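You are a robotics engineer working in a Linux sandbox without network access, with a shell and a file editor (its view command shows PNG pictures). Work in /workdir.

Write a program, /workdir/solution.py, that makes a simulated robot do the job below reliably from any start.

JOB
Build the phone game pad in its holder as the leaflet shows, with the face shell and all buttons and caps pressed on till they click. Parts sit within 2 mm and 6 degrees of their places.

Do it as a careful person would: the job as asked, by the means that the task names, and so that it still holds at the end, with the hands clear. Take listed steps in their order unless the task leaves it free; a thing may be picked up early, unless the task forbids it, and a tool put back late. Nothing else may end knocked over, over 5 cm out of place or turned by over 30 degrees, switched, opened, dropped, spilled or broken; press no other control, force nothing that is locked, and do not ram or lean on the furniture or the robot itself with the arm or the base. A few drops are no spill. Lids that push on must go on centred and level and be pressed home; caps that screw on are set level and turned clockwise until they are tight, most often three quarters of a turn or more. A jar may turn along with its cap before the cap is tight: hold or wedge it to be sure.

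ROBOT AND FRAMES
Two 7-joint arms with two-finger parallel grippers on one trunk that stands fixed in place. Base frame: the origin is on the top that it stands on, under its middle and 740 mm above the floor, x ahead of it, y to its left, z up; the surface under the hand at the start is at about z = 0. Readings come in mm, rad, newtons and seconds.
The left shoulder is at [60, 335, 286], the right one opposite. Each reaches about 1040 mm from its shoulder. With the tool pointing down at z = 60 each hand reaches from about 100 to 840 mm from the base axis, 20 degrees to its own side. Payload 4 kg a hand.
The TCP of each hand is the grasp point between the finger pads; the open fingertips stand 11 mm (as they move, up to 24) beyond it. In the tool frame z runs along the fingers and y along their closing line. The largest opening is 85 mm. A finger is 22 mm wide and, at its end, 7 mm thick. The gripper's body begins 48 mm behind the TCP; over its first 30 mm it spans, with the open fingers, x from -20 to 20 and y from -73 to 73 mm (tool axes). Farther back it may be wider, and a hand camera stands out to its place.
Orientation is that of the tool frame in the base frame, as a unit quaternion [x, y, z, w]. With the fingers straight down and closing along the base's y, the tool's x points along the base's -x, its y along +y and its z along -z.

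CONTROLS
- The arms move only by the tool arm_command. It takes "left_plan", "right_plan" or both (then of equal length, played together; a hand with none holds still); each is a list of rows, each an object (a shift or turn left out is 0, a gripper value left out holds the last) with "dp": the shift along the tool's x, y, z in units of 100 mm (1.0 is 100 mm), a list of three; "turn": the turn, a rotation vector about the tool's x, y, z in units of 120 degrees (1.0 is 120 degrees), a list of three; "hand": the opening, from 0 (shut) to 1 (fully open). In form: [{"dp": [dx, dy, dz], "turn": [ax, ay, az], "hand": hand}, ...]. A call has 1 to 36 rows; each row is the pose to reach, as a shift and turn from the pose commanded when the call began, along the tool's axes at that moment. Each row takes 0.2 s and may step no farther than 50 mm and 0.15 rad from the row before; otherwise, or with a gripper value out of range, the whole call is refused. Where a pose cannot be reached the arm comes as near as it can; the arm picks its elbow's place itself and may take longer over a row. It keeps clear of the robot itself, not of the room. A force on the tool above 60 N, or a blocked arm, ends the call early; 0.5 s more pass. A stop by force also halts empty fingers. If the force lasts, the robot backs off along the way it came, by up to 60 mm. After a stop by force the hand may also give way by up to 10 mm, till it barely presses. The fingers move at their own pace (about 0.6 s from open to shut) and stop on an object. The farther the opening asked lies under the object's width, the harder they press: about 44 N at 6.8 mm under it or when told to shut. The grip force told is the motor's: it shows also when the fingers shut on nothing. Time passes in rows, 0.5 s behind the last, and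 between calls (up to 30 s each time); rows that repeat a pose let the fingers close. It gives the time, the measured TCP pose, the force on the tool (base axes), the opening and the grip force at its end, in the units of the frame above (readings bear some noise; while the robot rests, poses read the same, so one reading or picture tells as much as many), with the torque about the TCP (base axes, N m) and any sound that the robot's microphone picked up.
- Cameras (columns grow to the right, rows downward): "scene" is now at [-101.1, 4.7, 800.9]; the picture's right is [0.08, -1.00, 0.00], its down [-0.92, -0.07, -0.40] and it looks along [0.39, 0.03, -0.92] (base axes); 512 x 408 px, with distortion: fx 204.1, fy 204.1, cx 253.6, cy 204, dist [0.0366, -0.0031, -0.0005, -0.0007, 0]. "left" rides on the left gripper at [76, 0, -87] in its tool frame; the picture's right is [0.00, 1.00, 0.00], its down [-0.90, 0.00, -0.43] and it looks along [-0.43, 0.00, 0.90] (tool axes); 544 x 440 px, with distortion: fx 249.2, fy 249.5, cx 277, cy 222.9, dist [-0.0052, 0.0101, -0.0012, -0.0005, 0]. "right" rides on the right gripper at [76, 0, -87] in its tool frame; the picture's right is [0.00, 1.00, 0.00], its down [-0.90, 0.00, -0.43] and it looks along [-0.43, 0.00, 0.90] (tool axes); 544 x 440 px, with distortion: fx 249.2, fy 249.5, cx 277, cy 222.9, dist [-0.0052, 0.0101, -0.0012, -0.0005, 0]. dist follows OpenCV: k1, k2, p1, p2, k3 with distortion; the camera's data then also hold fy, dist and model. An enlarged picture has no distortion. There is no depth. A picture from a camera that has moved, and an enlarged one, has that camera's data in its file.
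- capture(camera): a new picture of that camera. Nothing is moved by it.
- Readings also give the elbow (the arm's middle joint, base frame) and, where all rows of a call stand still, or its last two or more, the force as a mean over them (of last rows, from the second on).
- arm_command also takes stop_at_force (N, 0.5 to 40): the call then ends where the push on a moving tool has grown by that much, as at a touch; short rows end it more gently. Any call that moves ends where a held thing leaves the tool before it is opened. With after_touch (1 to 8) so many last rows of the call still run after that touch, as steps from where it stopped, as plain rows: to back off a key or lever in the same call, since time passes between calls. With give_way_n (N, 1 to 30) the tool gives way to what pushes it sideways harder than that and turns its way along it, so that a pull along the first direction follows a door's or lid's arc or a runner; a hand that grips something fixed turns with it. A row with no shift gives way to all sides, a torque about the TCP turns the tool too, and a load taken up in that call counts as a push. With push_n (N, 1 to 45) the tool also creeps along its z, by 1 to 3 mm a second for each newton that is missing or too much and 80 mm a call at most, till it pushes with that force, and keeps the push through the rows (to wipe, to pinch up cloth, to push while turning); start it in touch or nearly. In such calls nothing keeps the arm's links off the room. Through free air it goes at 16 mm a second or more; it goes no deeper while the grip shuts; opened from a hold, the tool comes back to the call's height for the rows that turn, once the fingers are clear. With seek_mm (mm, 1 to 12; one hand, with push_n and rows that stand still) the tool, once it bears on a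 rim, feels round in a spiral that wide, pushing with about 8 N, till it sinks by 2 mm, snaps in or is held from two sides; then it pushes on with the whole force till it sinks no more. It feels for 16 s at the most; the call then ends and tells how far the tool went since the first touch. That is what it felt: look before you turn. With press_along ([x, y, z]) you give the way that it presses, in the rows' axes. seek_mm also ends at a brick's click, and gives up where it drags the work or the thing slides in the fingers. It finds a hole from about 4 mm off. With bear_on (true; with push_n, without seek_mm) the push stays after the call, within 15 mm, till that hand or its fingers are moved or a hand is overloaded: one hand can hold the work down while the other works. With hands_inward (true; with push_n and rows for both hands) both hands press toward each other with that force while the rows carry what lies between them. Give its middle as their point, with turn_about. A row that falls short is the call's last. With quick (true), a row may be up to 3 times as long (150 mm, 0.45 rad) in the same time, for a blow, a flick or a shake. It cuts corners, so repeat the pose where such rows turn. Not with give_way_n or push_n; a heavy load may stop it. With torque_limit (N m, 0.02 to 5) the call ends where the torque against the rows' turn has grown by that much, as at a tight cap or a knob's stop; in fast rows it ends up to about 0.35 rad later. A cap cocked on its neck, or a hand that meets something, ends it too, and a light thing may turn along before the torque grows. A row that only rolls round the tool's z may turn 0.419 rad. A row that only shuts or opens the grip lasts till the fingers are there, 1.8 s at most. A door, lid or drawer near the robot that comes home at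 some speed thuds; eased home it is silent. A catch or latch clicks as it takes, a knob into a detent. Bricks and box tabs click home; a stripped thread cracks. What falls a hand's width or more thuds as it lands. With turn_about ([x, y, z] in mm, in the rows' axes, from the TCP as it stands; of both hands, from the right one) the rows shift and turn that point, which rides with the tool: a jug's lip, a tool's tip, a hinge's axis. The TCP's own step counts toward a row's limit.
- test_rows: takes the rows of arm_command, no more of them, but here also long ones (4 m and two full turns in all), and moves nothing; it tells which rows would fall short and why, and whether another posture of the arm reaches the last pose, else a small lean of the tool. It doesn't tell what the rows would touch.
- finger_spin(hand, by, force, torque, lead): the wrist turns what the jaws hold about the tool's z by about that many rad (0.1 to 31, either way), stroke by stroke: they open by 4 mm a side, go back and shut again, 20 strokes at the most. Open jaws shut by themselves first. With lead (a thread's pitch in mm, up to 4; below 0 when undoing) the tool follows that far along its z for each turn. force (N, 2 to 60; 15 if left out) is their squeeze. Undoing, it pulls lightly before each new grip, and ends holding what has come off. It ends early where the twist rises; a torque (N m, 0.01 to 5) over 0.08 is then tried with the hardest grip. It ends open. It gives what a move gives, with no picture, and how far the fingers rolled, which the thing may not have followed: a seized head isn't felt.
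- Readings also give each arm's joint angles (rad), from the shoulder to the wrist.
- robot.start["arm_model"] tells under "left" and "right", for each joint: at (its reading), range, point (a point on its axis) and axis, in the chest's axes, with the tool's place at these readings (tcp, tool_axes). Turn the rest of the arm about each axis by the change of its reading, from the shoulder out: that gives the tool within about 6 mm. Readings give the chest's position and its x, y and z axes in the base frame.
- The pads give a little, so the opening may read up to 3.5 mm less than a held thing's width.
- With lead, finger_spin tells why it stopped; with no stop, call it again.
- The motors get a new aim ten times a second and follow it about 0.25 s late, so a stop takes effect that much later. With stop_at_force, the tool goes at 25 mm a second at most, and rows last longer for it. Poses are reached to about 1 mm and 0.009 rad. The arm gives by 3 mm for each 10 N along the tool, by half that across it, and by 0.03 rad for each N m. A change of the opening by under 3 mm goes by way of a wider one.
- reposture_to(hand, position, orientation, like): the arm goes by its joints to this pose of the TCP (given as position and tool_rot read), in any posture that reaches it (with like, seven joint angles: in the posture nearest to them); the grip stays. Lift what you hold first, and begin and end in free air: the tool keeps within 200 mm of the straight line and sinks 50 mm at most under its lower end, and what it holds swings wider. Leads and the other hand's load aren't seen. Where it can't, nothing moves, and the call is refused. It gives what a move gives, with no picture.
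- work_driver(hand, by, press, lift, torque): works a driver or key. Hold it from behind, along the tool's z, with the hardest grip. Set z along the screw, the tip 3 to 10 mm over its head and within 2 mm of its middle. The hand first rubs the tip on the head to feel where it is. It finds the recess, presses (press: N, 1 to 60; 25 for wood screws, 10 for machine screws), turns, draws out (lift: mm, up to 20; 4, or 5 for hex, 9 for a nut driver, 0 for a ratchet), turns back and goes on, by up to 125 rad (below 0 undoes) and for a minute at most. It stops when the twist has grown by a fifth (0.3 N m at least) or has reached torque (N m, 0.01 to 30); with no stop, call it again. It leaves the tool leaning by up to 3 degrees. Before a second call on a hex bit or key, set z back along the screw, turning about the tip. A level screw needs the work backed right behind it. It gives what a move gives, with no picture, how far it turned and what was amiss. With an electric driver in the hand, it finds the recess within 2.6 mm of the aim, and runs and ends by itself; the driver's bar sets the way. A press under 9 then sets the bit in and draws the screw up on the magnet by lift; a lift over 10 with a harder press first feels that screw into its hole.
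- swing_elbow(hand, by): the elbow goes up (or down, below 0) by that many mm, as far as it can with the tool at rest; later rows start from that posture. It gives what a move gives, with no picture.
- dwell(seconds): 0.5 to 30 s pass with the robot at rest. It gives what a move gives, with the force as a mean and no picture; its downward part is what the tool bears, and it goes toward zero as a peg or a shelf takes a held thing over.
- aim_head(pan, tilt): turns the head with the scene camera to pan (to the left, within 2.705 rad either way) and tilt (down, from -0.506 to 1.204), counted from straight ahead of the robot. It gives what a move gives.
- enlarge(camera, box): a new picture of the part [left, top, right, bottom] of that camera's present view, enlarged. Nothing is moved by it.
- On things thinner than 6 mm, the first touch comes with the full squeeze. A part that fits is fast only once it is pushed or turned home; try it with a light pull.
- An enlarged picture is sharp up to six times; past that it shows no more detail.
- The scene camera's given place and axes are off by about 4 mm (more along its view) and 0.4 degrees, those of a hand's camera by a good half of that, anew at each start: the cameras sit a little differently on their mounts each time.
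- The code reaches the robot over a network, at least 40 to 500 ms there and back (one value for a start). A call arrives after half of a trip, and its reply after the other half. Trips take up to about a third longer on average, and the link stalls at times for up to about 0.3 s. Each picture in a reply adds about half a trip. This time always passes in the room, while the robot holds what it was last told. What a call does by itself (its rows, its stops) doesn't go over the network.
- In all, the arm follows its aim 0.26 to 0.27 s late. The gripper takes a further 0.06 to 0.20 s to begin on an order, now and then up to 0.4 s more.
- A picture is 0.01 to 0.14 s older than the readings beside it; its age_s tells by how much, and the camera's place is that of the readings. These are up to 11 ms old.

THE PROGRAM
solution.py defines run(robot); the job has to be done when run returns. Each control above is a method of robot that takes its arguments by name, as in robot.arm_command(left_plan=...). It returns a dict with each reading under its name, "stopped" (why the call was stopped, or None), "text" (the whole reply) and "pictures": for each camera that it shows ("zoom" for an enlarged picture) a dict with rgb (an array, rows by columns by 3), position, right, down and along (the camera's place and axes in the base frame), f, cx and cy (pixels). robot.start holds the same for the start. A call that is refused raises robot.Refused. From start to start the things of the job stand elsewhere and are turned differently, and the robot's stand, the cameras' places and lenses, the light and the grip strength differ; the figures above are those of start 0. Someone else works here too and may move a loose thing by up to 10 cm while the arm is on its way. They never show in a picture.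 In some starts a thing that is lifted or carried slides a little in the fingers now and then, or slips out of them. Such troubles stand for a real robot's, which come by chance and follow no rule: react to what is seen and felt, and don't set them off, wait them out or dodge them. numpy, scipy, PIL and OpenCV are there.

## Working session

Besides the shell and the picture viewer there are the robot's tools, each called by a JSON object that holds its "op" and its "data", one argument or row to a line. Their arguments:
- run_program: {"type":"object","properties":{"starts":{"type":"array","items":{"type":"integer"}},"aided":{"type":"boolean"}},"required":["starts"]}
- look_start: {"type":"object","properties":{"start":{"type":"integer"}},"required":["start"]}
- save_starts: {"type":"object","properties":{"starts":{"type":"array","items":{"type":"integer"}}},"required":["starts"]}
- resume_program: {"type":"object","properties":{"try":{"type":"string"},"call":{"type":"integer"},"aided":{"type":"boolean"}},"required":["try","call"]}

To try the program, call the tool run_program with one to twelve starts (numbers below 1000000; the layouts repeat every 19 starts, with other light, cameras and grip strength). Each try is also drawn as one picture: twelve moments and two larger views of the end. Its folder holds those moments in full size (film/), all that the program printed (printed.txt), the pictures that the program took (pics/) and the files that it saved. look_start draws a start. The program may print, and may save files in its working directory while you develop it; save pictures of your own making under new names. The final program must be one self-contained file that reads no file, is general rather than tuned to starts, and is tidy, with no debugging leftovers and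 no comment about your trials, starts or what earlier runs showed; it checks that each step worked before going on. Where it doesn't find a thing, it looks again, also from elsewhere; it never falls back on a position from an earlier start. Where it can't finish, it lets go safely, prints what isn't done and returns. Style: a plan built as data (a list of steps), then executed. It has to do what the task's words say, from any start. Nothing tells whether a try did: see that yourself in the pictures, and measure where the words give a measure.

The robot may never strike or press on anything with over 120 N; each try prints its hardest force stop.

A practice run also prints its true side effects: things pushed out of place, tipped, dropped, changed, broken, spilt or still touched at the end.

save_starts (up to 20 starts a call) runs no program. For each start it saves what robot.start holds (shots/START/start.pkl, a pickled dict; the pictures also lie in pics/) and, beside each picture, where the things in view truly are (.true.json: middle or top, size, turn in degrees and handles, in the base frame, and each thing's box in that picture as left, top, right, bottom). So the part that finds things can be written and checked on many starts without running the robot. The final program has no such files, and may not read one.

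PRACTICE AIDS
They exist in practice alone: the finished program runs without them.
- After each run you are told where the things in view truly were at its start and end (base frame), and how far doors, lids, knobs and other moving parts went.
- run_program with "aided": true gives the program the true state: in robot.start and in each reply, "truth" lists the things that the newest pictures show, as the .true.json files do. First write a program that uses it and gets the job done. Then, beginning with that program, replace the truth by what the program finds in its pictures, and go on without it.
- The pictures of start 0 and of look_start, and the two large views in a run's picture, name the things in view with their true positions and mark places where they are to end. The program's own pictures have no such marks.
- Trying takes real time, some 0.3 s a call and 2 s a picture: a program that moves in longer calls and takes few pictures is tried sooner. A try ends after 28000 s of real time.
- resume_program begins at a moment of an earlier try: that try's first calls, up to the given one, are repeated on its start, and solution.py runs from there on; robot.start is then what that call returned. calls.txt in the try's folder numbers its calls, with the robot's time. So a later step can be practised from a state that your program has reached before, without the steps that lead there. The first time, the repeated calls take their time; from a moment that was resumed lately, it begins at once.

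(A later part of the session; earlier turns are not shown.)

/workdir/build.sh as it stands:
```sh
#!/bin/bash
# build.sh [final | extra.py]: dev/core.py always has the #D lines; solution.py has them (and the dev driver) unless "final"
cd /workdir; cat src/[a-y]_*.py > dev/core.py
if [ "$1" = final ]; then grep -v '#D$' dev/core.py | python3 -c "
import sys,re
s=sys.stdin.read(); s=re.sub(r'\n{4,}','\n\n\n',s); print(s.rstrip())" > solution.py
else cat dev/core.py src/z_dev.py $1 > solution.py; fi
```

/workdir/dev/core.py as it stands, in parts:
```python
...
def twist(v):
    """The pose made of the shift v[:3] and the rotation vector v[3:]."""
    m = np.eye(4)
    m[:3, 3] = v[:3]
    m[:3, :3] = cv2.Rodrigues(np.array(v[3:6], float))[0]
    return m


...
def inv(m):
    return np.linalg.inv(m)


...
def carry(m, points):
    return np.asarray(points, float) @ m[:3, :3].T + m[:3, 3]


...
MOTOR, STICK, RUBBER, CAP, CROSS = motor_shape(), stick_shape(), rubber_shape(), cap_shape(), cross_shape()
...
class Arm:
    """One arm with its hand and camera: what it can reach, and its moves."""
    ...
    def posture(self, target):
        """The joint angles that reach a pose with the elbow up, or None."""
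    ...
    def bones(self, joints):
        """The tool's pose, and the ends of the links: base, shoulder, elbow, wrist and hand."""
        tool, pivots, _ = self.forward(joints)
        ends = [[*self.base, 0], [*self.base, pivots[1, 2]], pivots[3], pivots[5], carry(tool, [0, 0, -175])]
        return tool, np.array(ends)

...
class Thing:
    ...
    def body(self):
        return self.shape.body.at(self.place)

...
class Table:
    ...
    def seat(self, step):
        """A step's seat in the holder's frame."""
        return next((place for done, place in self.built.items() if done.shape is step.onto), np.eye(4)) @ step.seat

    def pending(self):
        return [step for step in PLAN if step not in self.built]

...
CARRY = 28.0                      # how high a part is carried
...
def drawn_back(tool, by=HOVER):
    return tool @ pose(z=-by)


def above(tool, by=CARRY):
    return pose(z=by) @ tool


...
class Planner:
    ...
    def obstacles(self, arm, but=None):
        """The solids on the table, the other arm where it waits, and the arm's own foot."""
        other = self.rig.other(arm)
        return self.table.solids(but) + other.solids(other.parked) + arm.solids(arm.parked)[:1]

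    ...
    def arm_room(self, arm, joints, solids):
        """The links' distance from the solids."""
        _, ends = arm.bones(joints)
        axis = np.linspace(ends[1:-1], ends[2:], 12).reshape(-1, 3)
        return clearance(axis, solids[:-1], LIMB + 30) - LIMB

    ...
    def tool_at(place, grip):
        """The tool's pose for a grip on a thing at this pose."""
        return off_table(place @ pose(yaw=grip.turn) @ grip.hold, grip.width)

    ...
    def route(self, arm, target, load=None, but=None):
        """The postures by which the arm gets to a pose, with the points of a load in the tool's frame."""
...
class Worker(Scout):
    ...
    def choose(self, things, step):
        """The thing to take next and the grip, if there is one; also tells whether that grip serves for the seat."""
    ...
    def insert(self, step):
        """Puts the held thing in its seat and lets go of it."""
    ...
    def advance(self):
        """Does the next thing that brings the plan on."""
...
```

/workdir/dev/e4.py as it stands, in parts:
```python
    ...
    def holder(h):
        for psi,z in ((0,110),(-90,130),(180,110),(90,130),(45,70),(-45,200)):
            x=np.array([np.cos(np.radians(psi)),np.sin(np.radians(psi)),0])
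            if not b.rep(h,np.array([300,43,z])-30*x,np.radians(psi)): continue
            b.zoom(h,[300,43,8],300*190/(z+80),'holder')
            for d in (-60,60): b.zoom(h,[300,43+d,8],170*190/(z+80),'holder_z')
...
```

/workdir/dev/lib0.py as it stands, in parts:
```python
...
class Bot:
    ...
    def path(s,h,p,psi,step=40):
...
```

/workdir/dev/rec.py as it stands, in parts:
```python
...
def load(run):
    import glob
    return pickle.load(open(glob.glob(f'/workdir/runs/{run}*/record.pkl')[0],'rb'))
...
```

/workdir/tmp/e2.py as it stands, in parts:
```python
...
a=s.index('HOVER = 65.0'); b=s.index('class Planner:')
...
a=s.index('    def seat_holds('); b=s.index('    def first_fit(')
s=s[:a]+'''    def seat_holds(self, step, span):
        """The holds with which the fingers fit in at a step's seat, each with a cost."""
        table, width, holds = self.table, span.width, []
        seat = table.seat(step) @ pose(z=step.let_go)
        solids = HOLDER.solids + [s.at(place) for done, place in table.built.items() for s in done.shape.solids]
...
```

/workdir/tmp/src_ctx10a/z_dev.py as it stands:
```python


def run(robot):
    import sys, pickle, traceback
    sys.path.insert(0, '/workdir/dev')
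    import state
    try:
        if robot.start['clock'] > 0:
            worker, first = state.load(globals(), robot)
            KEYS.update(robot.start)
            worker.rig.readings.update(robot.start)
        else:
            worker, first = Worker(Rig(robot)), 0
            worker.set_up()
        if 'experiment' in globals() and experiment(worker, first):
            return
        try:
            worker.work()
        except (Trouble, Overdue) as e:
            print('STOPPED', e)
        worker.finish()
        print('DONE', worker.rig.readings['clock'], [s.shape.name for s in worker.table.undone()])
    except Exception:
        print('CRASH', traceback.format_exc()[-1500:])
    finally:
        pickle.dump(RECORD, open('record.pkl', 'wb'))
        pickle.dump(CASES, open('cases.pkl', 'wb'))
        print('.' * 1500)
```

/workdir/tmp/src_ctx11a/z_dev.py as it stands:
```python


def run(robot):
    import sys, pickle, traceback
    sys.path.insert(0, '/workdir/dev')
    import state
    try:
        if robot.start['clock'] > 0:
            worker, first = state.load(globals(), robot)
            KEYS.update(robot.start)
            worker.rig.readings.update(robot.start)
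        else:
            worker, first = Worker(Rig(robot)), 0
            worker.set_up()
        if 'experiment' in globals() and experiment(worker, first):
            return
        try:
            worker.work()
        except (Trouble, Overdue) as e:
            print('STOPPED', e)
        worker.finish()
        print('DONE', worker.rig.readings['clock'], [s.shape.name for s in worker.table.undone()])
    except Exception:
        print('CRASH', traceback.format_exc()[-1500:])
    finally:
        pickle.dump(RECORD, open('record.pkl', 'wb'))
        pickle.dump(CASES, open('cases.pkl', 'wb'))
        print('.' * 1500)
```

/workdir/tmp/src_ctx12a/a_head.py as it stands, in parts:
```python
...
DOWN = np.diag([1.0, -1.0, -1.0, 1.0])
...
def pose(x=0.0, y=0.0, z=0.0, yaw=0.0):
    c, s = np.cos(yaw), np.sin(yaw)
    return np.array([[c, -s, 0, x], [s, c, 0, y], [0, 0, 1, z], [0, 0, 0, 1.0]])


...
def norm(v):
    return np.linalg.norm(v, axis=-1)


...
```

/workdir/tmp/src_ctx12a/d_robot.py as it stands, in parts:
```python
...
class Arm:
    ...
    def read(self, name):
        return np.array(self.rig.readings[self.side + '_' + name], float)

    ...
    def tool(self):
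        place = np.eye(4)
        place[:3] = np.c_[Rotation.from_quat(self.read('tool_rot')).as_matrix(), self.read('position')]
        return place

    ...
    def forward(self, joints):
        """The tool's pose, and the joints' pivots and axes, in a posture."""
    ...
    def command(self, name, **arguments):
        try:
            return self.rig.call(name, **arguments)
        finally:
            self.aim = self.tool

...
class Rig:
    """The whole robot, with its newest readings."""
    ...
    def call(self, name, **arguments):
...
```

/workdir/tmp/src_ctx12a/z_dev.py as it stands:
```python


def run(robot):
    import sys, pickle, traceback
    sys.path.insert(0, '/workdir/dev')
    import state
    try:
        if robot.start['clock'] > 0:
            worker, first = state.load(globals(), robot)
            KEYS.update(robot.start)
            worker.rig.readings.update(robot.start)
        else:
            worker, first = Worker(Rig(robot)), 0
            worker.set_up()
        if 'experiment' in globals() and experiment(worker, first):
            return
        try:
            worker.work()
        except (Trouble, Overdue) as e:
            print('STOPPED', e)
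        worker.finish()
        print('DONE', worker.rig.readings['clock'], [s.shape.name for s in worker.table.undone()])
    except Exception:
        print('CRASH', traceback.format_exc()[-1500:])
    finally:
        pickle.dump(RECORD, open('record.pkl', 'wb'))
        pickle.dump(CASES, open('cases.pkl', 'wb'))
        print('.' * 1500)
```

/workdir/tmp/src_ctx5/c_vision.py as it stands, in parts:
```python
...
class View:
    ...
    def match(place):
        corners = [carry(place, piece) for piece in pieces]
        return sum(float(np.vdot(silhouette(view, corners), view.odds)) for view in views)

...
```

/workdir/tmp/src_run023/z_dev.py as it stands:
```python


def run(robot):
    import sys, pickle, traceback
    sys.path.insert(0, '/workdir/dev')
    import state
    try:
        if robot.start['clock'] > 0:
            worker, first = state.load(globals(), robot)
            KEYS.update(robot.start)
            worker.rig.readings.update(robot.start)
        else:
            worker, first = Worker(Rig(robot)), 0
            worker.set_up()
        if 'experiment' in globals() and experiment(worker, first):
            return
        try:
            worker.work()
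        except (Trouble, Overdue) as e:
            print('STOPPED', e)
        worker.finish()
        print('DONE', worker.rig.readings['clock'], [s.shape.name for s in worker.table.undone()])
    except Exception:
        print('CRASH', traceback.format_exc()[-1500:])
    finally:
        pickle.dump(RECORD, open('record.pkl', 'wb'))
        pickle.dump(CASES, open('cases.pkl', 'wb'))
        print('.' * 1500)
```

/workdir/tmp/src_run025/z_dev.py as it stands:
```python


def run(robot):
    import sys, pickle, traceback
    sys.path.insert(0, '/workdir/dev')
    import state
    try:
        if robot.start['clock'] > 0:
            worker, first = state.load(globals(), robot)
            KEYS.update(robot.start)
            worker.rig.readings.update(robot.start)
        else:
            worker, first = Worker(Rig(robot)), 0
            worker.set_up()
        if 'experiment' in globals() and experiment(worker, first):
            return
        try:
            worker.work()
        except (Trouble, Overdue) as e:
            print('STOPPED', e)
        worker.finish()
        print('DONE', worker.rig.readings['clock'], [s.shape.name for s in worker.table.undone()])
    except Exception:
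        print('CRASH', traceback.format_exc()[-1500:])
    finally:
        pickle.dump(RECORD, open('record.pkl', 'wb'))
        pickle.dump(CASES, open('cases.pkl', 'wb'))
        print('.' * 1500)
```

```bash
cd /workdir; grep -v "^clock\|>>\|^\.\.\." runs/027_start403/printed.txt | cut -c1-150
```

```text
swing 20.4 elbow [242.9 274.7 657.7] q [ 0.32  0.47  0.02  1.81 -0.01  0.86 -1.37] tcp [469.8 200.2 144.7]
open 21.9 elbow [242.9 274.7 657.7] q [ 0.32  0.47  0.02  1.81 -0.01  0.86 -1.37] tcp [469.9 200.  145.2]
move 23.2 elbow [267.8 266.7 645. ] q [ 0.32  0.55  0.02  1.86 -0.02  0.73 -1.37] tcp [470.4 199.8 102.6]
settle 26.8 elbow [271.1 266.8 642.6] q [ 0.31  0.55  0.02  1.86 -0.02  0.74 -1.36] tcp [469.5 201.2 101.4]
feel 29.1 elbow [286.7 259.5 638.2] q [ 0.32  0.59  0.02  1.87 -0.02  0.68 -1.36] tcp [469.6 199.5  79.9]
shut 30.2 elbow [285.2 262.5 636.9] q [ 0.32  0.59  0.02  1.89 -0.02  0.67 -1.36] tcp [469.4 199.6  79.8]
up 31.3 elbow [274.6 263.1 637.2] q [ 0.32  0.56  0.02  1.87 -0.02  0.7  -1.37] tcp [469.9 199.3  92.7]
up 32.2 elbow [262.5 268.1 645.6] q [ 0.32  0.53  0.03  1.86 -0.02  0.74 -1.36] tcp [470.1 200.6 107.9]
elbow+30 33.2 elbow [263.6 265.8 645.9] q [ 0.32  0.53  0.03  1.86 -0.02  0.74 -1.36] tcp [469.9 200.4 107.7]
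up 34.2 elbow [255.2 269.3 655.3] q [ 0.34  0.5   0.04  1.82 -0.01  0.83 -1.38] tcp [470.  198.8 130.5]
swing 44.1 elbow [247.4 284.9 660.1] q [ 0.26  0.47 -0.06  1.81  0.04  0.85  1.72] tcp [469.9 200.1 145.7]
open 45.2 elbow [247.4 284.9 660.1] q [ 0.26  0.47 -0.06  1.81  0.04  0.85  1.72] tcp [469.8 200.  145.6]
move 46.5 elbow [276.6 275.1 642. ] q [ 0.28  0.55 -0.03  1.85  0.03  0.74  1.73] tcp [470.3 200.6 101. ]
settle 47.4 elbow [273.3 274.9 643.5] q [ 0.28  0.55 -0.03  1.85  0.03  0.74  1.73] tcp [470.1 200.  101.8]
feel 49.7 elbow [286.9 271.4 634.3] q [ 0.28  0.59 -0.04  1.87  0.03  0.68  1.73] tcp [469.6 200.2  79.4]
shut 50.8 elbow [286.9 271.4 634.3] q [ 0.28  0.59 -0.04  1.87  0.03  0.68  1.73] tcp [470.  200.   79.8]
up 52.0 elbow [275.5 273.4 638.9] q [ 0.28  0.57 -0.04  1.86  0.03  0.71  1.73] tcp [469.7 200.   91.7]
up 52.9 elbow [269.9 275.9 645.5] q [ 0.27  0.54 -0.04  1.85  0.03  0.75  1.73] tcp [469.9 200.1 107.4]
elbow+30 53.9 elbow [270.9 276.3 646.2] q [ 0.27  0.54 -0.04  1.85  0.03  0.76  1.73] tcp [469.6 200.2 107.4]
up 55.0 elbow [259.  278.5 658.7] q [ 0.27  0.5  -0.05  1.83  0.04  0.81  1.73] tcp [470.8 199.5 131.2]
swing 62.6 elbow [211.2 232.9 665. ] q [ 0.6   0.44  0.01  1.87 -0.01  0.83 -0.58] tcp [400.1 100.4 144.7]
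open 63.7 elbow [211.2 232.9 665. ] q [ 0.6   0.44  0.01  1.87 -0.01  0.83 -0.58] tcp [400.1 100.5 144.8]
move 65.0 elbow [235.4 217.2 651.7] q [ 0.6   0.52  0.01  1.92 -0.01  0.7  -0.58] tcp [400.1  99.1 102.4]
settle 68.5 elbow [232.3 216.9 652.9] q [ 0.6   0.52  0.01  1.93 -0.01  0.7  -0.59] tcp [399.6  99.9 101.6]
feel 70.8 elbow [250.1 211.4 645.6] q [ 0.6   0.56  0.01  1.95 -0.01  0.63 -0.59] tcp [399.5 101.2  79.7]
shut 72.1 elbow [250.1 211.4 645.6] q [ 0.59  0.56  0.01  1.95 -0.01  0.63 -0.58] tcp [399.5 101.1  80. ]
up 73.4 elbow [242.1 216.3 647.3] q [ 0.59  0.53  0.01  1.94 -0.01  0.67 -0.58] tcp [399.  101.4  92.4]
up 74.3 elbow [231.6 221.4 651.1] q [ 0.6   0.5   0.01  1.92 -0.01  0.72 -0.59] tcp [400.7  99.2 108.4]
elbow+30 75.3 elbow [231.6 221.4 651.1] q [ 0.6   0.51  0.01  1.92 -0.01  0.72 -0.59] tcp [400.5  99.6 107.9]
up 76.4 elbow [216.4 230.2 661. ] q [ 0.6   0.46  0.01  1.9  -0.01  0.78 -0.59] tcp [399.8 100.3 130.8]
swing 80.0 elbow [149.5 291.1 692.9] q [ 0.46  0.23  0.02  2.21 -0.01  0.7  -1.51] tcp [330.  200.2 144.8]
open 81.1 elbow [149.5 291.1 692.9] q [ 0.46  0.24  0.02  2.21 -0.01  0.7  -1.51] tcp [330.  200.1 144.7]
move 82.4 elbow [188.4 274.4 680.1] q [ 0.46  0.34  0.02  2.27 -0.02  0.54 -1.51] tcp [329.8 200.1 102.5]
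settle 83.3 elbow [185.9 271.7 682.7] q [ 0.46  0.34  0.02  2.27 -0.02  0.54 -1.51] tcp [329.8 200.1 103. ]
feel 85.6 elbow [210.1 259.7 675.2] q [ 0.46  0.4   0.02  2.3  -0.02  0.44 -1.5 ] tcp [330.2 200.   79.3]
shut 86.9 elbow [210.1 259.7 675.2] q [ 0.46  0.4   0.02  2.3  -0.02  0.44 -1.5 ] tcp [330.1 200.   79.4]
up 88.0 elbow [196.5 267.2 680.5] q [ 0.46  0.36  0.02  2.29 -0.02  0.48 -1.5 ] tcp [329.9 200.3  92.4]
up 88.9 elbow [180.  275.7 685.4] q [ 0.47  0.32  0.03  2.27 -0.02  0.55 -1.51] tcp [330.1 199.4 108.9]
elbow+30 89.9 elbow [180.2 272.6 685.6] q [ 0.47  0.32  0.03  2.27 -0.02  0.55 -1.51] tcp [330.1 199.4 108.6]
up 91.0 elbow [160.1 284.8 692.6] q [ 0.47  0.27  0.03  2.23 -0.02  0.65 -1.51] tcp [329.9 199.9 129.9]
```

View /workdir/runs/026_start403/film/05_368s.png

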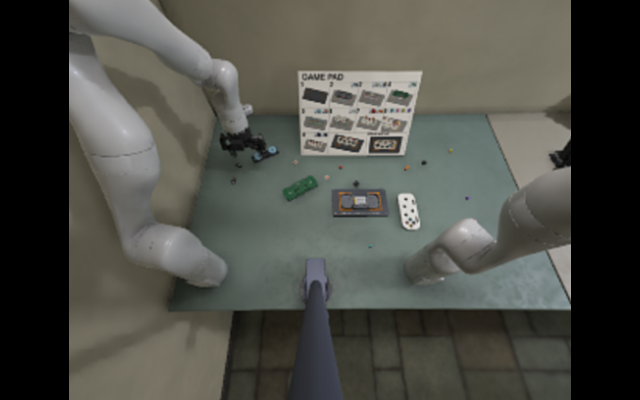

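```bash
cd /workdir; cat > tmp/t1.py <<'EOF'
import sys; sys.path.insert(0,'dev')
import core,state
from core import *
class Robot: pass
W,k=state.load(vars(core),Robot(),'runs/026_start403/state3.pkl')
rig=W.rig
def setp(a,t): a.aim=t; rig.readings[a.side+'_position']=t[:3,3]; rig.readings[a.side+'_tool_rot']=Rotation.from_matrix(t[:3,:3]).as_quat()
def swing(a,q,t):
    print('swing',a.side,q,t[:3,3],'elbow',a.bones(q)[1][2], 'least', min(W.planner.arm_room(a,p,W.planner.obstacles(a)) for p in np.linspace(a.joints,q,20)))
    rig.readings[a.side+'_joint angles']=q; setp(a,t)
def send(a,poses,width=None,**k):
    q=a.posture(poses[-1])
    if q is not None: rig.readings[a.side+'_joint angles']=q
    setp(a,poses[-1])
    if width is not None: rig.readings[a.side+'_grip_width']=width+(7 if W.held is None and getattr(W,'closing',0) else 0)
Arm.swing=swing; Arm.send=send; W.inspect=lambda a,t:True; W.slid=lambda:0; W.sits=lambda a,s:True; W.press=lambda a,s:True
op=W.pick
def pick(t,g):
    W.closing=1; op(t,g); W.closing=0; print('picked',g.arm.joints)
W.pick=pick
W.advance()
EOF
timeout 100 python3 tmp/t1.py; ls runs/026_start403/pics | sed -n 1,3p; ls runs/026_start403/pics | wc -l; grep -n "left upper arm\|leant on" runs/*/printed.txt | cut -c1-150 | head -20
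```

```text
  grip left [470.32 305.45  28.3 ] 61.92 opening 22 hold [ 0.    0.   28.3   0.    0.   -1.57]
swing right [-1.05 -0.04  0.    1.83  0.    1.36  0.  ] [ 204.9  -581.05  330.  ] elbow [  46.7  -317.6   706.14] least 30.0
swing left [ 0.02 -0.1   0.    1.56  0.    1.68  0.  ] [329.82 323.62 429.9 ] elbow [ 17.6  336.34 704.41] least 30.0
swing left [ 0.06  0.53  0.    1.93  0.    0.68 -1.14] [470.32 305.45  93.3 ] elbow [274.15 323.36 647.87] least 30.0
  at grip False [0. 0. 0. 0. 0. 0.] [ 0.2  0.4 -0.1]
  shut 12.00 0.1 [0. 0. 0. 0. 0. 0.]
picked [ 0.06  0.61  0.    1.96  0.    0.57 -1.14]
swing left [0.6  0.64 0.   1.82 0.   0.69 0.43] [430.48  74.82  70.5 ] elbow [270.15 192.76 623.4 ] least 30.0
swing left [1.14 0.88 0.   1.27 0.   0.99 1.99] [ 302.32 -205.78   70.5 ] elbow [199.62  36.19 552.53] least 30.0
  over seat [ 0. -0. -7.  0.  0. -0.]
  in seat [ 0. -0.  4.  0.  0. -0.] [ 0.2  0.4 -0.1] deep -0.00
000_left.json
000_left.png
000_right.json
336
runs/019_start58/printed.txt:222:  >> {'the left wrist leant on something, up to 10 N': ''}
runs/019_start58/printed.txt:223:  >> {'the left wrist leant on something, up to 13 N': ''}
runs/023_start313/printed.txt:13:  >> {'hardest press of base, trunk or arm so far': '34 N', 'stops so far': 1, 'the left forearm leant on something, 
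runs/026_start403/printed.txt:112:  >> {'stops so far': 1, 'hardest press of base, trunk or arm so far': '60 N', 'the left upper arm leant on somethin
runs/026_start403/printed.txt:115:  >> {'the left upper arm leant on something, up to 59 N': '', 'hardest press of base, trunk or arm so far': '60 N',
runs/026_start403/printed.txt:118:  >> {'the left upper arm leant on something, up to 51 N': '', 'hardest press of base, trunk or arm so far': '60 N',
```

```bash
cd /workdir; echo /workdir/runs/026_start403/state3.pkl > dev/resume.txt
cat > tmp/exp_wall.py <<'EOF'


def experiment(worker, first):
    old = Arm.swing
    def swing(arm, joints, target):
        before = arm.joints
        try:
            old(arm, joints, target)
        finally:
            print('SW', arm.side, worker.rig.readings['clock'], before, '->', joints, 'got', arm.joints, 'elbow', arm.read('elbow'), 'tcp', arm.tool[:3, 3])
    Arm.swing = swing
    try:
        worker.advance()
    except Trouble as e:
        print('TROUBLE', e)
        worker.rig.call('aim_head', pan=1.0, tilt=0.7)
        worker.rig.call('capture', camera='scene')
    return True
EOF
./build.sh tmp/exp_wall.py
```

```text
(no output)
```

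{"op": "resume_program", "data": {
  "try": "026_start403",
  "call": 240,
  "aided": true
}}

```text
start 403: the program ran to its end; ended at 631 s after 28 calls; force stops 0; side effects: none; picture: runs/028_start403/film.png
truly, at the start (base frame, mm): lower shell middle [125.0, 160.0, 9.0], turned -142.0 degrees; pad battery middle [424.0, -206.0, 4.0], turned 157.0 degrees; circuit board middle [364.0, 57.0, 14.0], turned -58.0 degrees; rumble motor middle [363.0, 226.0, 5.0], turned -78.0 degrees; stick module middle [483.0, 78.0, 8.0], turned 129.0 degrees; contact rubber middle [509.0, 230.0, 14.0], turned -61.0 degrees; rumble motor middle [470.0, 305.0, 5.0], turned 152.0 degrees; stick module middle [411.0, -44.0, 8.0], turned 85.0 degrees; contact rubber middle [540.0, 174.0, 14.0], turned -61.0 degrees; face shell middle [264.0, -333.0, 8.0], turned 180.0 degrees; shoulder bar middle [453.0, -363.0, 6.0], turned 130.0 degrees; thumb cap middle [476.0, -433.0, 7.0], turned -102.0 degrees; direction cross middle [379.0, -156.0, 7.0], turned 179.0 degrees; home button middle [459.0, -100.0, 6.0], turned -119.0 degrees; play button middle [319.0, -561.0, 6.0], turned -89.0 degrees; play button middle [535.0, -554.0, 6.0], turned -15.0 degrees
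truly, at the end (base frame, mm): lower shell middle [302.0, -162.0, 21.0], turned -90.0 degrees; pad battery middle [302.0, -162.0, 18.0], turned -90.0 degrees; circuit board middle [364.0, 57.0, 14.0], turned -58.0 degrees; rumble motor middle [398.0, 315.0, 5.0], turned -130.0 degrees; stick module middle [483.0, 78.0, 8.0], turned 129.0 degrees; contact rubber middle [509.0, 230.0, 14.0], turned -61.0 degrees; rumble motor middle [302.0, -206.0, 19.0], turned -90.0 degrees; stick module middle [411.0, -44.0, 8.0], turned 85.0 degrees; contact rubber middle [540.0, 174.0, 14.0], turned -61.0 degrees; face shell middle [264.0, -333.0, 8.0], turned 180.0 degrees; shoulder bar middle [110.0, -508.0, 6.0], turned -111.0 degrees; thumb cap middle [177.0, -444.0, 7.0], turned 86.0 degrees; shoulder bar middle [453.0, -363.0, 6.0], turned 130.0 degrees; thumb cap middle [476.0, -433.0, 7.0], turned -102.0 degrees; direction cross middle [379.0, -156.0, 7.0], turned 179.0 degrees; home button middle [459.0, -100.0, 6.0], turned -119.0 degrees
 [470.11 305.08   0.  ] 152.36 moved 0.42 share 0.88
  at grip False [-0.39 -0.14 -0.4   0.14  0.22  0.1 ] [0.1 0.  0.3]
  shut 12.00 27.8 [-0.39 -0.14 -0.5   0.14  0.22  0.1 ]
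SW right 607.8 [-0.83 -0.04  0.21  1.83  0.01  1.36 -0.01] -> [-1.05 -0.04  0.    1.83  0.    1.36  0.  ] got [-0.83 -0.04  0.21  1.83  0.01  1.36 -0.01] elbow [  42.4 -319.6  706.2] tcp [ 205.  -581.   329.9]
SW left 613.6 [ 0.07  0.61  0.02  1.97 -0.03  0.56 -1.12] -> [0.6  0.64 0.   1.82 0.   0.69 0.44] got [ 0.61  0.64  0.01  1.82 -0.01  0.69  0.44] elbow [268.6 191.4 626.6] tcp [429.5  72.8  71. ]
SW left 618.9 [ 0.61  0.64  0.01  1.82 -0.01  0.69  0.44] -> [1.14 0.88 0.   1.27 0.   0.99 1.99] got [ 1.14  0.88 -0.    1.27  0.01  0.99  1.98] elbow [199.4  35.  550.7] tcp [ 302.1 -205.7   70.8]
  in hand 1 [-0.11  0.34  0.27] share 0.93 width 12.00
  over seat [ 0.21 -0.02 -6.8  -0.11 -0.11  0.26]
  in seat [ 0.32 -0.32  0.4   0.34  0.12  0.03] [-0.1  1.9  6.8] deep -0.50
  placed 2 [-0.01 -0.86 -0.26] 0.89
............................................................................................................................................................................................................................................................................................................................................................................................................................................................................................................................................................................................................................................................................................................................................................................................................................................................................................................................................................................................................................................................................................................................................................................................................................................................................................................................................................................................................................................................................................................................................................
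```

```bash
cd /workdir; grep -v "^\.\.\." runs/028_start403/printed.txt | cut -c1-260; sed -n 255,275p runs/026_start403/calls.txt; ls runs/026_start403/pics | sed -n 1,400p | grep -v json | tr '\n' ' ' | cut -c1-1800
```

```text
  grip left [470.32 305.45  28.3 ] 61.92 opening 22 hold [ 0.    0.   28.3   0.    0.   -1.57]
SW right 588.4 [ 0.72  0.43  0.01  2.23  0.    0.49 -0.72] -> [-1.05 -0.04  0.    1.83  0.    1.36  0.  ] got [-0.83 -0.04  0.21  1.83  0.01  1.36 -0.01] elbow [  42.4 -319.6  706.2] tcp [ 204.7 -581.2  330.2]
SW left 589.5 [ 0.03 -0.1   0.03  1.56  0.    1.69  0.  ] -> [ 0.03 -0.1   0.    1.56  0.    1.68  0.  ] got [ 0.04 -0.1   0.01  1.56  0.    1.69  0.  ] elbow [ 17.3 334.9 707.1] tcp [329.8 321.4 430. ]
SW left 593.7 [ 0.04 -0.1   0.01  1.56  0.    1.69  0.  ] -> [ 0.06  0.53  0.    1.93  0.    0.68 -1.14] got [ 0.06  0.54  0.01  1.93 -0.01  0.68 -1.12] elbow [277.7 320.7 649. ] tcp [470.2 305.9  92.7]
  recognise rumble motor [np.float32(1.95), np.float32(0.75)]
  inspect 0 rumble motor [470.11 305.08   0.  ] 152.36 moved 0.42 share 0.88
  at grip False [-0.39 -0.14 -0.4   0.14  0.22  0.1 ] [0.1 0.  0.3]
  shut 12.00 27.8 [-0.39 -0.14 -0.5   0.14  0.22  0.1 ]
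SW right 607.8 [-0.83 -0.04  0.21  1.83  0.01  1.36 -0.01] -> [-1.05 -0.04  0.    1.83  0.    1.36  0.  ] got [-0.83 -0.04  0.21  1.83  0.01  1.36 -0.01] elbow [  42.4 -319.6  706.2] tcp [ 205.  -581.   329.9]
SW left 613.6 [ 0.07  0.61  0.02  1.97 -0.03  0.56 -1.12] -> [0.6  0.64 0.   1.82 0.   0.69 0.44] got [ 0.61  0.64  0.01  1.82 -0.01  0.69  0.44] elbow [268.6 191.4 626.6] tcp [429.5  72.8  71. ]
SW left 618.9 [ 0.61  0.64  0.01  1.82 -0.01  0.69  0.44] -> [1.14 0.88 0.   1.27 0.   0.99 1.99] got [ 1.14  0.88 -0.    1.27  0.01  0.99  1.98] elbow [199.4  35.  550.7] tcp [ 302.1 -205.7   70.8]
  in hand 1 [-0.11  0.34  0.27] share 0.93 width 12.00
  over seat [ 0.21 -0.02 -6.8  -0.11 -0.11  0.26]
  in seat [ 0.32 -0.32  0.4   0.34  0.12  0.03] [-0.1  1.9  6.8] deep -0.50
  placed 2 [-0.01 -0.86 -0.26] 0.89
255 608.5 s arm_command
256 609.4 s arm_command
257 610.7 s reposture_to
258 614.3 s reposture_to
259 615.6 s arm_command
260 617.6 s arm_command
261 619.0 s reposture_to
262 624.7 s reposture_to
263 625.6 s arm_command
264 628.9 s arm_command
265 630.0 s arm_command
266 631.2 s arm_command
267 632.4 s arm_command
268 639.0 s reposture_to
269 644.7 s reposture_to
270 646.0 s arm_command
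271 646.1 s enlarge
272 647.6 s arm_command
273 648.5 s arm_command
274 649.4 s arm_command
275 650.3 s arm_command
000_left.png 000_right.png 000_scene.png 006_scene.png 007_zoom.png 008_zoom.png 009_zoom.png 010_zoom.png 011_zoom.png 012_zoom.png 013_zoom.png 014_zoom.png 015_zoom.png 016_zoom.png 017_zoom.png 018_zoom.png 019_zoom.png 020_zoom.png 021_zoom.png 022_zoom.png 025_zoom.png 027_zoom.png 030_zoom.png 032_zoom.png 035_zoom.png 037_zoom.png 042_zoom.png 045_zoom.png 049_zoom.png 053_zoom.png 056_zoom.png 060_zoom.png 064_zoom.png 068_zoom.png 071_zoom.png 082_zoom.png 093_zoom.png 097_zoom.png 109_zoom.png 118_zoom.png 123_zoom.png 139_scene.png 140_zoom.png 141_zoom.png 142_zoom.png 143_zoom.png 144_zoom.png 145_zoom.png 146_zoom.png 147_zoom.png 148_zoom.png 149_zoom.png 150_zoom.png 151_zoom.png 152_zoom.png 153_zoom.png 154_zoom.png 158_zoom.png 160_zoom.png 163_zoom.png 166_zoom.png 168_zoom.png 170_zoom.png 173_zoom.png 175_zoom.png 179_zoom.png 184_zoom.png 195_zoom.png 206_zoom.png 211_zoom.png 213_zoom.png 215_zoom.png 237_zoom.png 239_zoom.png 241_zoom.png 246_zoom.png 249_zoom.png 260_zoom.png 275_zoom.png 280_zoom.png 307_zoom.png 320_zoom.png 330_zoom.png 334_zoom.png 346_zoom.png 354_zoom.png 358_zoom.png 367_zoom.png 378_zoom.png 382_zoom.png 393_zoom.png 403_zoom.png 414_zoom.png 422_zoom.png 425_zoom.png 443_zoom.png 445_zoom.png 447_zoom.png 449_zoom.png 452_zoom.png 454_zoom.png 457_zoom.png 468_zoom.png 476_zoom.png 479_zoom.png 488_zoom.png 496_zoom.png 500_zoom.png 514_zoom.png 525_zoom.png 529_zoom.png 537_zoom.png 552_zoom.png 555_zoom.png 571_zoom.png 574_zoom.png 576_zoom.png 578_zoom.png 580_zoom.png 582_zoom.png 586_zoom.png 588_zoom.png 590_zoom.png 593_zoom.png 595_zoom.png 597_zoom.png 601_zoom.png 603_zoom.png 605_zoom.png 608_zoom.png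 610_zoom.png 613_zoom.png 616_zoom.png 618_zoom.png 620_zoom.png 623_zoom.png 626_zoom.png 628_zoom.png 63
```

```bash
cd /workdir; cat > solution.py <<'EOF'
def run(robot):
    s = robot.start
    for k in ('clock', 'stopped', 'left_position', 'left_tool_rot', 'left_joint angles', 'left_elbow', 'right_joint angles'):
        print(k, s.get(k))
    robot.aim_head(pan=0.9, tilt=0.7)
    robot.capture(camera='scene')
    print('.' * 1500)
EOF
```

```text
(no output)
```

{"op": "resume_program", "data": {
  "try": "026_start403",
  "call": 258,
  "aided": true
}}

```text
start 403: the program ran to its end; ended at 616 s after 2 calls; force stops 0; side effects: pad motor is still touched; picture: runs/029_start403/film.png
truly, at the start (base frame, mm): lower shell middle [125.0, 160.0, 9.0], turned -142.0 degrees; pad battery middle [424.0, -206.0, 4.0], turned 157.0 degrees; circuit board middle [364.0, 57.0, 14.0], turned -58.0 degrees; rumble motor middle [363.0, 226.0, 5.0], turned -78.0 degrees; stick module middle [483.0, 78.0, 8.0], turned 129.0 degrees; contact rubber middle [509.0, 230.0, 14.0], turned -61.0 degrees; rumble motor middle [470.0, 305.0, 5.0], turned 152.0 degrees; stick module middle [411.0, -44.0, 8.0], turned 85.0 degrees; contact rubber middle [540.0, 174.0, 14.0], turned -61.0 degrees; face shell middle [264.0, -333.0, 8.0], turned 180.0 degrees; shoulder bar middle [453.0, -363.0, 6.0], turned 130.0 degrees; thumb cap middle [476.0, -433.0, 7.0], turned -102.0 degrees; direction cross middle [379.0, -156.0, 7.0], turned 179.0 degrees; home button middle [459.0, -100.0, 6.0], turned -119.0 degrees; play button middle [319.0, -561.0, 6.0], turned -89.0 degrees; play button middle [535.0, -554.0, 6.0], turned -15.0 degrees
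truly, at the end (base frame, mm): lower shell middle [302.0, -162.0, 21.0], turned -90.0 degrees; pad battery middle [302.0, -161.0, 18.0], turned -90.0 degrees; circuit board middle [364.0, 57.0, 14.0], turned -58.0 degrees; rumble motor middle [398.0, 315.0, 5.0], turned -130.0 degrees; stick module middle [483.0, 78.0, 8.0], turned 129.0 degrees; contact rubber middle [509.0, 230.0, 14.0], turned -61.0 degrees; rumble motor middle [464.0, 290.0, 30.0], turned 152.0 degrees; stick module middle [411.0, -44.0, 8.0], turned 85.0 degrees; contact rubber middle [540.0, 174.0, 14.0], turned -61.0 degrees; face shell middle [264.0, -333.0, 8.0], turned 180.0 degrees; shoulder bar middle [110.0, -508.0, 6.0], turned -111.0 degrees; thumb cap middle [177.0, -444.0, 7.0], turned 86.0 degrees; shoulder bar middle [453.0, -363.0, 6.0], turned 130.0 degrees; thumb cap middle [476.0, -433.0, 7.0], turned -102.0 degrees; direction cross middle [379.0, -156.0, 7.0], turned 179.0 degrees; home button middle [459.0, -100.0, 6.0], turned -119.0 degrees
clock 612.1
stopped stopped (left hand): the arm was blocked (upper arm on something outside); the commanded pose is now the measured one
left_position [461.8, 297.8, 53.2]
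left_tool_rot [0.852, 0.499, -0.027, 0.153]
left_joint angles [-0.169, 0.606, -0.016, 2.098, -0.696, 0.473, -0.274]
left_elbow [296.1, 376.7, 630.0]
right_joint angles [-1.045, -0.042, 0.009, 1.827, 0.0, 1.358, 0.005]
............................................................................................................................................................................................................................................................................................................................................................................................................................................................................................................................................................................................................................................................................................................................................................................................................................................................................................................................................................................................................................................................................................................................................................................................................................................................................................................................................................................................................................................................................................................................................................
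```

```bash
cd /workdir; cat > tmp/exp_leg.py <<'EOF'


def run(robot):
    rig = Rig(robot)
    for arm in rig.arms:
        target = pose(arm.base[0] + 270, arm.base[1], 430) @ DOWN
        arm.swing(arm.posture(target), target)
    left, right = rig.arms
    q = np.array([-1.05, -0.04, 0, 1.83, 0, 1.36, 0]); right.swing(q, right.forward(q)[0])
    def go(q, tag=''):
        q = np.array(q, float); before, t0 = left.joints, rig.readings['clock']
        tools = np.array([left.forward(p)[0][:3, 3] for p in np.linspace(before, q, 30)])
        line = tools[-1] - tools[0]
        off = norm(np.cross(tools - tools[0], line / (norm(line) + 1e-6))).max()
        try:
            r = left.command('reposture_to', hand='left', position=left.forward(q)[0][:3, 3].tolist(), like=q.tolist(),
                             orientation=Rotation.from_matrix(left.forward(q)[0][:3, :3]).as_quat().tolist())
            note = r['stopped'] or ''
        except Trouble as e:
            note = str(e)[:90]
        if tag:
            print(tag, 'dq', q - before, 'time %.1f' % (rig.readings['clock'] - t0), 'err %.2f' % np.abs(left.joints - q).max(),
                  'off %.0f sink %.0f' % (off, min(tools[0, 2], tools[-1, 2]) - tools[:, 2].min()), note)
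    a = np.array([0.06, 0.61, 0, 1.96, 0, 0.57, -1.14]); b = np.array([1.14, 0.88, 0, 1.27, 0, 0.99, 1.99])
    go(a + [0, -0.2, 0, 0, 0, 0.2, 0]); go(a)
    for roll in (0.4, 1.5, 1.9, 1.99, 2.05, 2.6):
        b[6] = roll
        go(b, 'to  '); go(a, 'back')
    a[6] = -2.5
    go(a); go(b, 'wide'); go(a, 'back')
    print('.' * 1500)
EOF
cat src/[a-y]_*.py tmp/exp_leg.py > solution.py
```

```text
(no output)
```

{"op": "run_program", "data": {
  "starts": [0]
}}

```text
start 0: the program ran to its end; ended at 169 s after 20 calls; force stops 0; side effects: none; picture: runs/030_start0/film.png
truly, at the start (base frame, mm): lower shell middle [148.0, 112.0, 9.0], turned -144.0 degrees; pad battery middle [462.0, 546.0, 4.0], turned -172.0 degrees; circuit board middle [366.0, 258.0, 14.0], turned -119.0 degrees; rumble motor middle [541.0, 331.0, 5.0], turned -36.0 degrees; stick module middle [484.0, -21.0, 8.0], turned -55.0 degrees; contact rubber middle [340.0, 463.0, 14.0], turned -118.0 degrees; rumble motor middle [438.0, 478.0, 5.0], turned -131.0 degrees; stick module middle [469.0, 392.0, 8.0], turned -26.0 degrees; contact rubber middle [310.0, 406.0, 14.0], turned -118.0 degrees; face shell middle [265.0, -238.0, 8.0], turned 34.0 degrees; shoulder bar middle [399.0, 89.0, 6.0], turned 78.0 degrees; shoulder bar middle [390.0, -385.0, 6.0], turned -3.0 degrees; direction cross middle [448.0, -93.0, 7.0], turned -157.0 degrees; home button middle [412.0, -47.0, 6.0], turned 139.0 degrees; play button middle [273.0, -118.0, 6.0], turned 44.0 degrees; play button middle [353.0, -363.0, 6.0], turned -5.0 degrees
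truly, at the end (base frame, mm): lower shell middle [148.0, 112.0, 9.0], turned -144.0 degrees; pad battery middle [462.0, 546.0, 4.0], turned -172.0 degrees; circuit board middle [366.0, 258.0, 14.0], turned -119.0 degrees; rumble motor middle [541.0, 331.0, 5.0], turned -36.0 degrees; stick module middle [484.0, -21.0, 8.0], turned -55.0 degrees; contact rubber middle [340.0, 463.0, 14.0], turned -118.0 degrees; rumble motor middle [438.0, 478.0, 5.0], turned -131.0 degrees; stick module middle [469.0, 392.0, 8.0], turned -26.0 degrees; contact rubber middle [310.0, 406.0, 14.0], turned -118.0 degrees; face shell middle [265.0, -238.0, 8.0], turned 34.0 degrees; shoulder bar middle [399.0, 89.0, 6.0], turned 78.0 degrees; thumb cap middle [313.0, -384.0, 7.0], turned -179.0 degrees; shoulder bar middle [390.0, -385.0, 6.0], turned -3.0 degrees; thumb cap middle [206.0, -476.0, 7.0], turned -129.0 degrees; direction cross middle [448.0, -93.0, 7.0], turned -157.0 degrees; home button middle [376.0, 12.0, 6.0], turned 135.0 degrees
3 -0.69  0.03  0.43  2.61] time 8.3 err 0.04 off 88 sink 0 
back dq [-1.06 -0.28  0.04  0.7  -0.04 -0.43 -2.61] time 8.3 err 0.03 off 88 sink 0 
to   dq [ 1.07  0.27 -0.02 -0.69  0.03  0.43  3.01] time 9.4 err 0.04 off 88 sink 0 
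back dq [-1.06 -0.27  0.04  0.69 -0.04 -0.42 -3.01] time 9.4 err 0.03 off 88 sink 0 
to   dq [ 1.07  0.27 -0.02 -0.69  0.03  0.42  3.1 ] time 9.8 err 0.00 off 88 sink 0 
back dq [-1.08 -0.27 -0.    0.69 -0.   -0.42 -3.13] time 9.8 err 0.03 off 88 sink 0 
to   dq [ 1.06  0.27 -0.03 -0.69  0.03  0.42  3.16] time 9.8 err 0.04 off 88 sink 0 
back dq [-1.06 -0.27  0.04  0.69 -0.04 -0.42 -3.16] time 9.9 err 0.03 off 88 sink 0 
to   dq [ 1.06  0.27 -0.03 -0.69  0.02  0.42  3.72] time 11.5 err 0.00 off 88 sink 0 
back dq [-1.08 -0.27 -0.    0.69 -0.   -0.42 -3.74] time 11.5 err 0.03 off 88 sink 0 
wide dq [ 1.05  0.27 -0.04 -0.69  0.04  0.42  5.06] time 15.4 err 0.01 off 88 sink 0 
back dq [-1.08 -0.27  0.01  0.69 -0.01 -0.42 -5.09] time 15.4 err 0.04 off 88 sink 0 
............................................................................................................................................................................................................................................................................................................................................................................................................................................................................................................................................................................................................................................................................................................................................................................................................................................................................................................................................................................................................................................................................................................................................................................................................................................................................................................................................................................................................................................................................................................................................................
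```

```bash
cd /workdir; grep -v "^\.\.\." runs/030_start0/printed.txt | cut -c1-220
```

```text
to   dq [ 1.07  0.27 -0.02 -0.69  0.02  0.41  1.52] time 5.2 err 0.02 off 88 sink 0 
back dq [-1.07 -0.27  0.02  0.69 -0.02 -0.42 -1.53] time 5.2 err 0.03 off 88 sink 0 
to   dq [ 1.06  0.27 -0.03 -0.69  0.03  0.43  2.61] time 8.3 err 0.04 off 88 sink 0 
back dq [-1.06 -0.28  0.04  0.7  -0.04 -0.43 -2.61] time 8.3 err 0.03 off 88 sink 0 
to   dq [ 1.07  0.27 -0.02 -0.69  0.03  0.43  3.01] time 9.4 err 0.04 off 88 sink 0 
back dq [-1.06 -0.27  0.04  0.69 -0.04 -0.42 -3.01] time 9.4 err 0.03 off 88 sink 0 
to   dq [ 1.07  0.27 -0.02 -0.69  0.03  0.42  3.1 ] time 9.8 err 0.00 off 88 sink 0 
back dq [-1.08 -0.27 -0.    0.69 -0.   -0.42 -3.13] time 9.8 err 0.03 off 88 sink 0 
to   dq [ 1.06  0.27 -0.03 -0.69  0.03  0.42  3.16] time 9.8 err 0.04 off 88 sink 0 
back dq [-1.06 -0.27  0.04  0.69 -0.04 -0.42 -3.16] time 9.9 err 0.03 off 88 sink 0 
to   dq [ 1.06  0.27 -0.03 -0.69  0.02  0.42  3.72] time 11.5 err 0.00 off 88 sink 0 
back dq [-1.08 -0.27 -0.    0.69 -0.   -0.42 -3.74] time 11.5 err 0.03 off 88 sink 0 
wide dq [ 1.05  0.27 -0.04 -0.69  0.04  0.42  5.06] time 15.4 err 0.01 off 88 sink 0 
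back dq [-1.08 -0.27  0.01  0.69 -0.01 -0.42 -5.09] time 15.4 err 0.04 off 88 sink 0 
```

```bash
cd /workdir; cp tmp/final_025.py solution.py; ./build.sh >/dev/null; cp tmp/final_025.py solution.py; cat > tmp/t2.py <<'EOF'
import sys; sys.path.insert(0,'dev')
import core,state
from core import *
core.log=lambda *a:None
class Robot: pass
W,k=state.load(vars(core),Robot(),'runs/026_start403/state3.pkl')
rig=W.rig; L,R=rig.arms
def setq(a,q):
    t=a.forward(q)[0]; a.aim=t; rig.readings[a.side+'_position']=t[:3,3]; rig.readings[a.side+'_tool_rot']=Rotation.from_matrix(t[:3,:3]).as_quat(); rig.readings[a.side+'_joint angles']=q
step=W.table.pending()[0]
thing,grip,direct=W.choose([t for t in W.table.loose if t.shape is MOTOR],step)
print(grip.arm.side,direct,thing.place[:3,3])
setq(R,R.parked); W.table.loose.remove(thing); rig.readings['left_grip_width']=11.8
rng=np.random.default_rng(0); seen=Counter()
for n in range(40):
    tool=above(W.planner.tool_at(thing.place,grip))@twist(np.r_[rng.normal(0,.6,3),rng.normal(0,.003,3)])
    q=L.posture(tool)+rng.normal(0,.02)*np.array([.5,0,1,0,-1.2,0,.8]); setq(L,q)
    g=replace(grip,hold=grip.hold@pose(0,0,rng.uniform(-1.5,1.5)),turn=0)
    target=drawn_back(L.holder@W.table.seat(step)@g.hold,CARRY)
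    r=W.planner.route(L,target,carry(inv(g.hold),MOTOR.body.corners),thing)
    seen[str([np.round(x,1).tolist() for x in r])]+=1
for k,v in seen.most_common(): print(v,k)
EOF
timeout 200 python3 tmp/t2.py
```

```text
left True [470.32 305.45   0.  ]
39 [[0.6, 0.6, 0.0, 1.8, 0.0, 0.7, 0.4], [1.1, 0.9, 0.0, 1.3, 0.0, 1.0, 2.0]]
1 [[0.6, 0.6, 0.0, 1.8, 0.0, 0.7, 0.5], [1.1, 0.9, 0.0, 1.3, 0.0, 1.0, 2.0]]
```

```bash
cd /workdir; cat > tmp/t3.py <<'EOF'
import glob,re,collections,numpy as np
S=collections.defaultdict(list)
for f in sorted(glob.glob('runs/02[2346]_start*/printed.txt')):
    step=None; L=open(f).read().split('\n')
    for i,l in enumerate(L):
        m=re.match(r'--- (\d+) (.*?) [\d.]+ call',l)
        if m: step=m.group(2)
        m=re.match(r'\s+placed \d+ \[(.*)\] ([\d.]+)',l)
        if m:
            v=list(map(float,m.group(1).split())); sh=float(m.group(2))
            fresh=any(k in L[i-1] for k in('in seat','centred','press','leant'))
            S[(step if fresh else 'RECHECK')].append((sh,f[5:17],i,v,'TAKE BACK' in L[i+1]))
for k,v in S.items():
    a=np.array([x[0] for x in v]); print(k,len(a),np.percentile(a,[0,2,10,50]).round(2))
    for x in sorted(v)[:14]:
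        if x[0]<0.74: print('    ',x)
EOF
python3 tmp/t3.py | cut -c1-150 | head -90; grep -n "SLIP\|placed\|Recovering\|^---" runs/026_start405/printed.txt | sed -n '/--- 9/,$p' | head -24 | cut -c1-150
```

```text
lower shell 35 [0.71 0.72 0.75 0.8 ]
     (0.71, '023_start310', 69, [0.05, 0.16, -0.02], False)
     (0.73, '026_start404', 51, [-0.67, 0.19, -0.12], False)
battery 34 [0.83 0.83 0.9  0.98]
rumble motor 68 [0.73 0.75 0.79 0.86]
     (0.73, '026_start406', 91, [0.66, 0.56, 2.6], False)
RECHECK 73 [0.58 0.67 0.77 0.92]
     (0.58, '026_start405', 201, [0.51, 0.3, 2.96], False)
     (0.67, '022_start200', 119, [0.16, 0.26, 0.11], False)
     (0.68, '026_start408', 135, [-0.5, 0.25, -2.0], False)
     (0.7, '023_start309', 114, [-0.87, 0.03, 0.25], False)
circuit board 34 [0.65 0.65 0.66 0.76]
     (0.65, '022_start205', 106, [-0.65, 0.08, 0.42], False)
     (0.65, '023_start310', 111, [-0.36, -0.75, 0.17], False)
     (0.66, '023_start319', 79, [0.25, -0.7, -0.44], False)
     (0.66, '026_start411', 94, [-1.23, -0.43, -0.2], False)
     (0.67, '026_start407', 107, [0.07, -0.05, -0.04], False)
     (0.68, '026_start402', 96, [-0.26, -0.55, 0.2], False)
     (0.71, '026_start404', 124, [0.11, -0.12, 0.41], False)
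     (0.73, '023_start305', 87, [-0.46, 0.07, 0.07], False)
     (0.73, '026_start405', 106, [-0.53, -0.31, 0.15], False)
     (0.73, '026_start406', 120, [-0.68, 0.44, -0.25], False)
     (0.73, '026_start410', 123, [0.11, 0.14, 0.23], False)
contact rubber 69 [0.9  0.91 0.92 0.94]
stick module 68 [0.93 0.94 0.96 0.99]
face shell 33 [0.81 0.83 0.85 0.9 ]
home button 33 [0.77 0.78 0.83 0.87]
shoulder bar 64 [0.65 0.84 0.86 0.92]
     (0.65, '026_start412', 296, [-0.65, 0.39, 3.18], False)
purple button 34 [0.63 0.66 0.72 0.79]
     (0.63, '026_start413', 309, [0.49, -0.13, -0.0], True)
     (0.67, '026_start402', 275, [-0.0, -1.01, 0.0], False)
     (0.68, '023_start319', 204, [0.93, 0.01, 0.0], False)
     (0.72, '023_start306', 215, [0.0, -0.53, 0.0], False)
     (0.73, '023_start305', 197, [0.43, -0.84, 0.0], False)
     (0.73, '023_start310', 339, [0.24, -0.37, -0.0], False)
     (0.73, '026_start407', 255, [0.11, -0.42, 0.0], False)
teal button 33 [0.67 0.7  0.76 0.86]
     (0.67, '026_start406', 333, [-0.04, 0.5, 0.0], True)
     (0.72, '022_start204', 402, [-0.01, 0.39, 0.0], False)
pink button 32 [0.66 0.69 0.73 0.79]
     (0.66, '022_start203', 330, [0.02, -0.32, 0.0], True)
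     (0.71, '022_start201', 545, [1.06, -0.55, -0.0], False)
     (0.71, '022_start211', 338, [0.51, -0.6, -0.0], False)
     (0.73, '022_start208', 345, [0.21, -0.02, -0.0], False)
     (0.73, '026_start410', 327, [0.62, -0.13, -0.0], False)
yellow button 32 [0.67 0.69 0.73 0.8 ]
     (0.67, '026_start404', 329, [-0.23, 0.03, 0.0], True)
     (0.7, '022_start204', 449, [-0.34, -0.11, 0.0], False)
     (0.7, '023_start309', 279, [0.36, 0.42, 0.0], False)
     (0.73, '023_start310', 375, [0.4, 0.52, -0.0], False)
     (0.73, '026_start410', 339, [0.55, -0.81, -0.0], False)
direction cross 31 [0.97 0.98 0.98 1.  ]
thumb cap 60 [0.69 0.71 0.75 0.87]
     (0.69, '022_start201', 618, [-0.02, 0.85, -0.0], False)
     (0.71, '023_start310', 399, [-1.16, 0.83, -0.0], False)
     (0.71, '023_start320', 364, [-0.67, 0.02, -0.0], False)
     (0.72, '023_start317', 303, [-0.08, 0.4, 0.0], False)
176:--- 9 face shell 715.8 call 410
183:Recovering at the face shell: dropped on purpose
184:  SLIP at [ 295.6 -114.9   68.6] 746.80
202:  placed 67 [0.51 0.3  2.96] 0.58
203:  placed 68 [0.06 0.44 1.15] 1.00
204:  placed 69 [ 0.07  0.97 -0.  ] 0.91
205:  placed 70 [-0.05  0.66 -0.  ] 0.91
217:Recovering at the face shell: the face shell does not go in
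231:Recovering at the face shell: the face shell does not go in
245:Recovering at the face shell: the face shell does not go in
259:Recovering at the face shell: the face shell does not go in
273:Recovering at the face shell: the face shell does not go in
287:Recovering at the face shell: the face shell does not go in
301:Recovering at the face shell: the face shell does not go in
315:Recovering at the face shell: the face shell does not go in
329:Recovering at the face shell: the face shell does not go in
343:Recovering at the face shell: the face shell does not go in
357:Recovering at the face shell: the face shell does not go in
371:Recovering at the face shell: the face shell does not go in
385:Recovering at the face shell: the face shell does not go in
399:Recovering at the face shell: the face shell does not go in
413:Recovering at the face shell: the face shell does not go in
427:Recovering at the face shell: the face shell does not go in
441:Recovering at the face shell: the face shell does not go in
```

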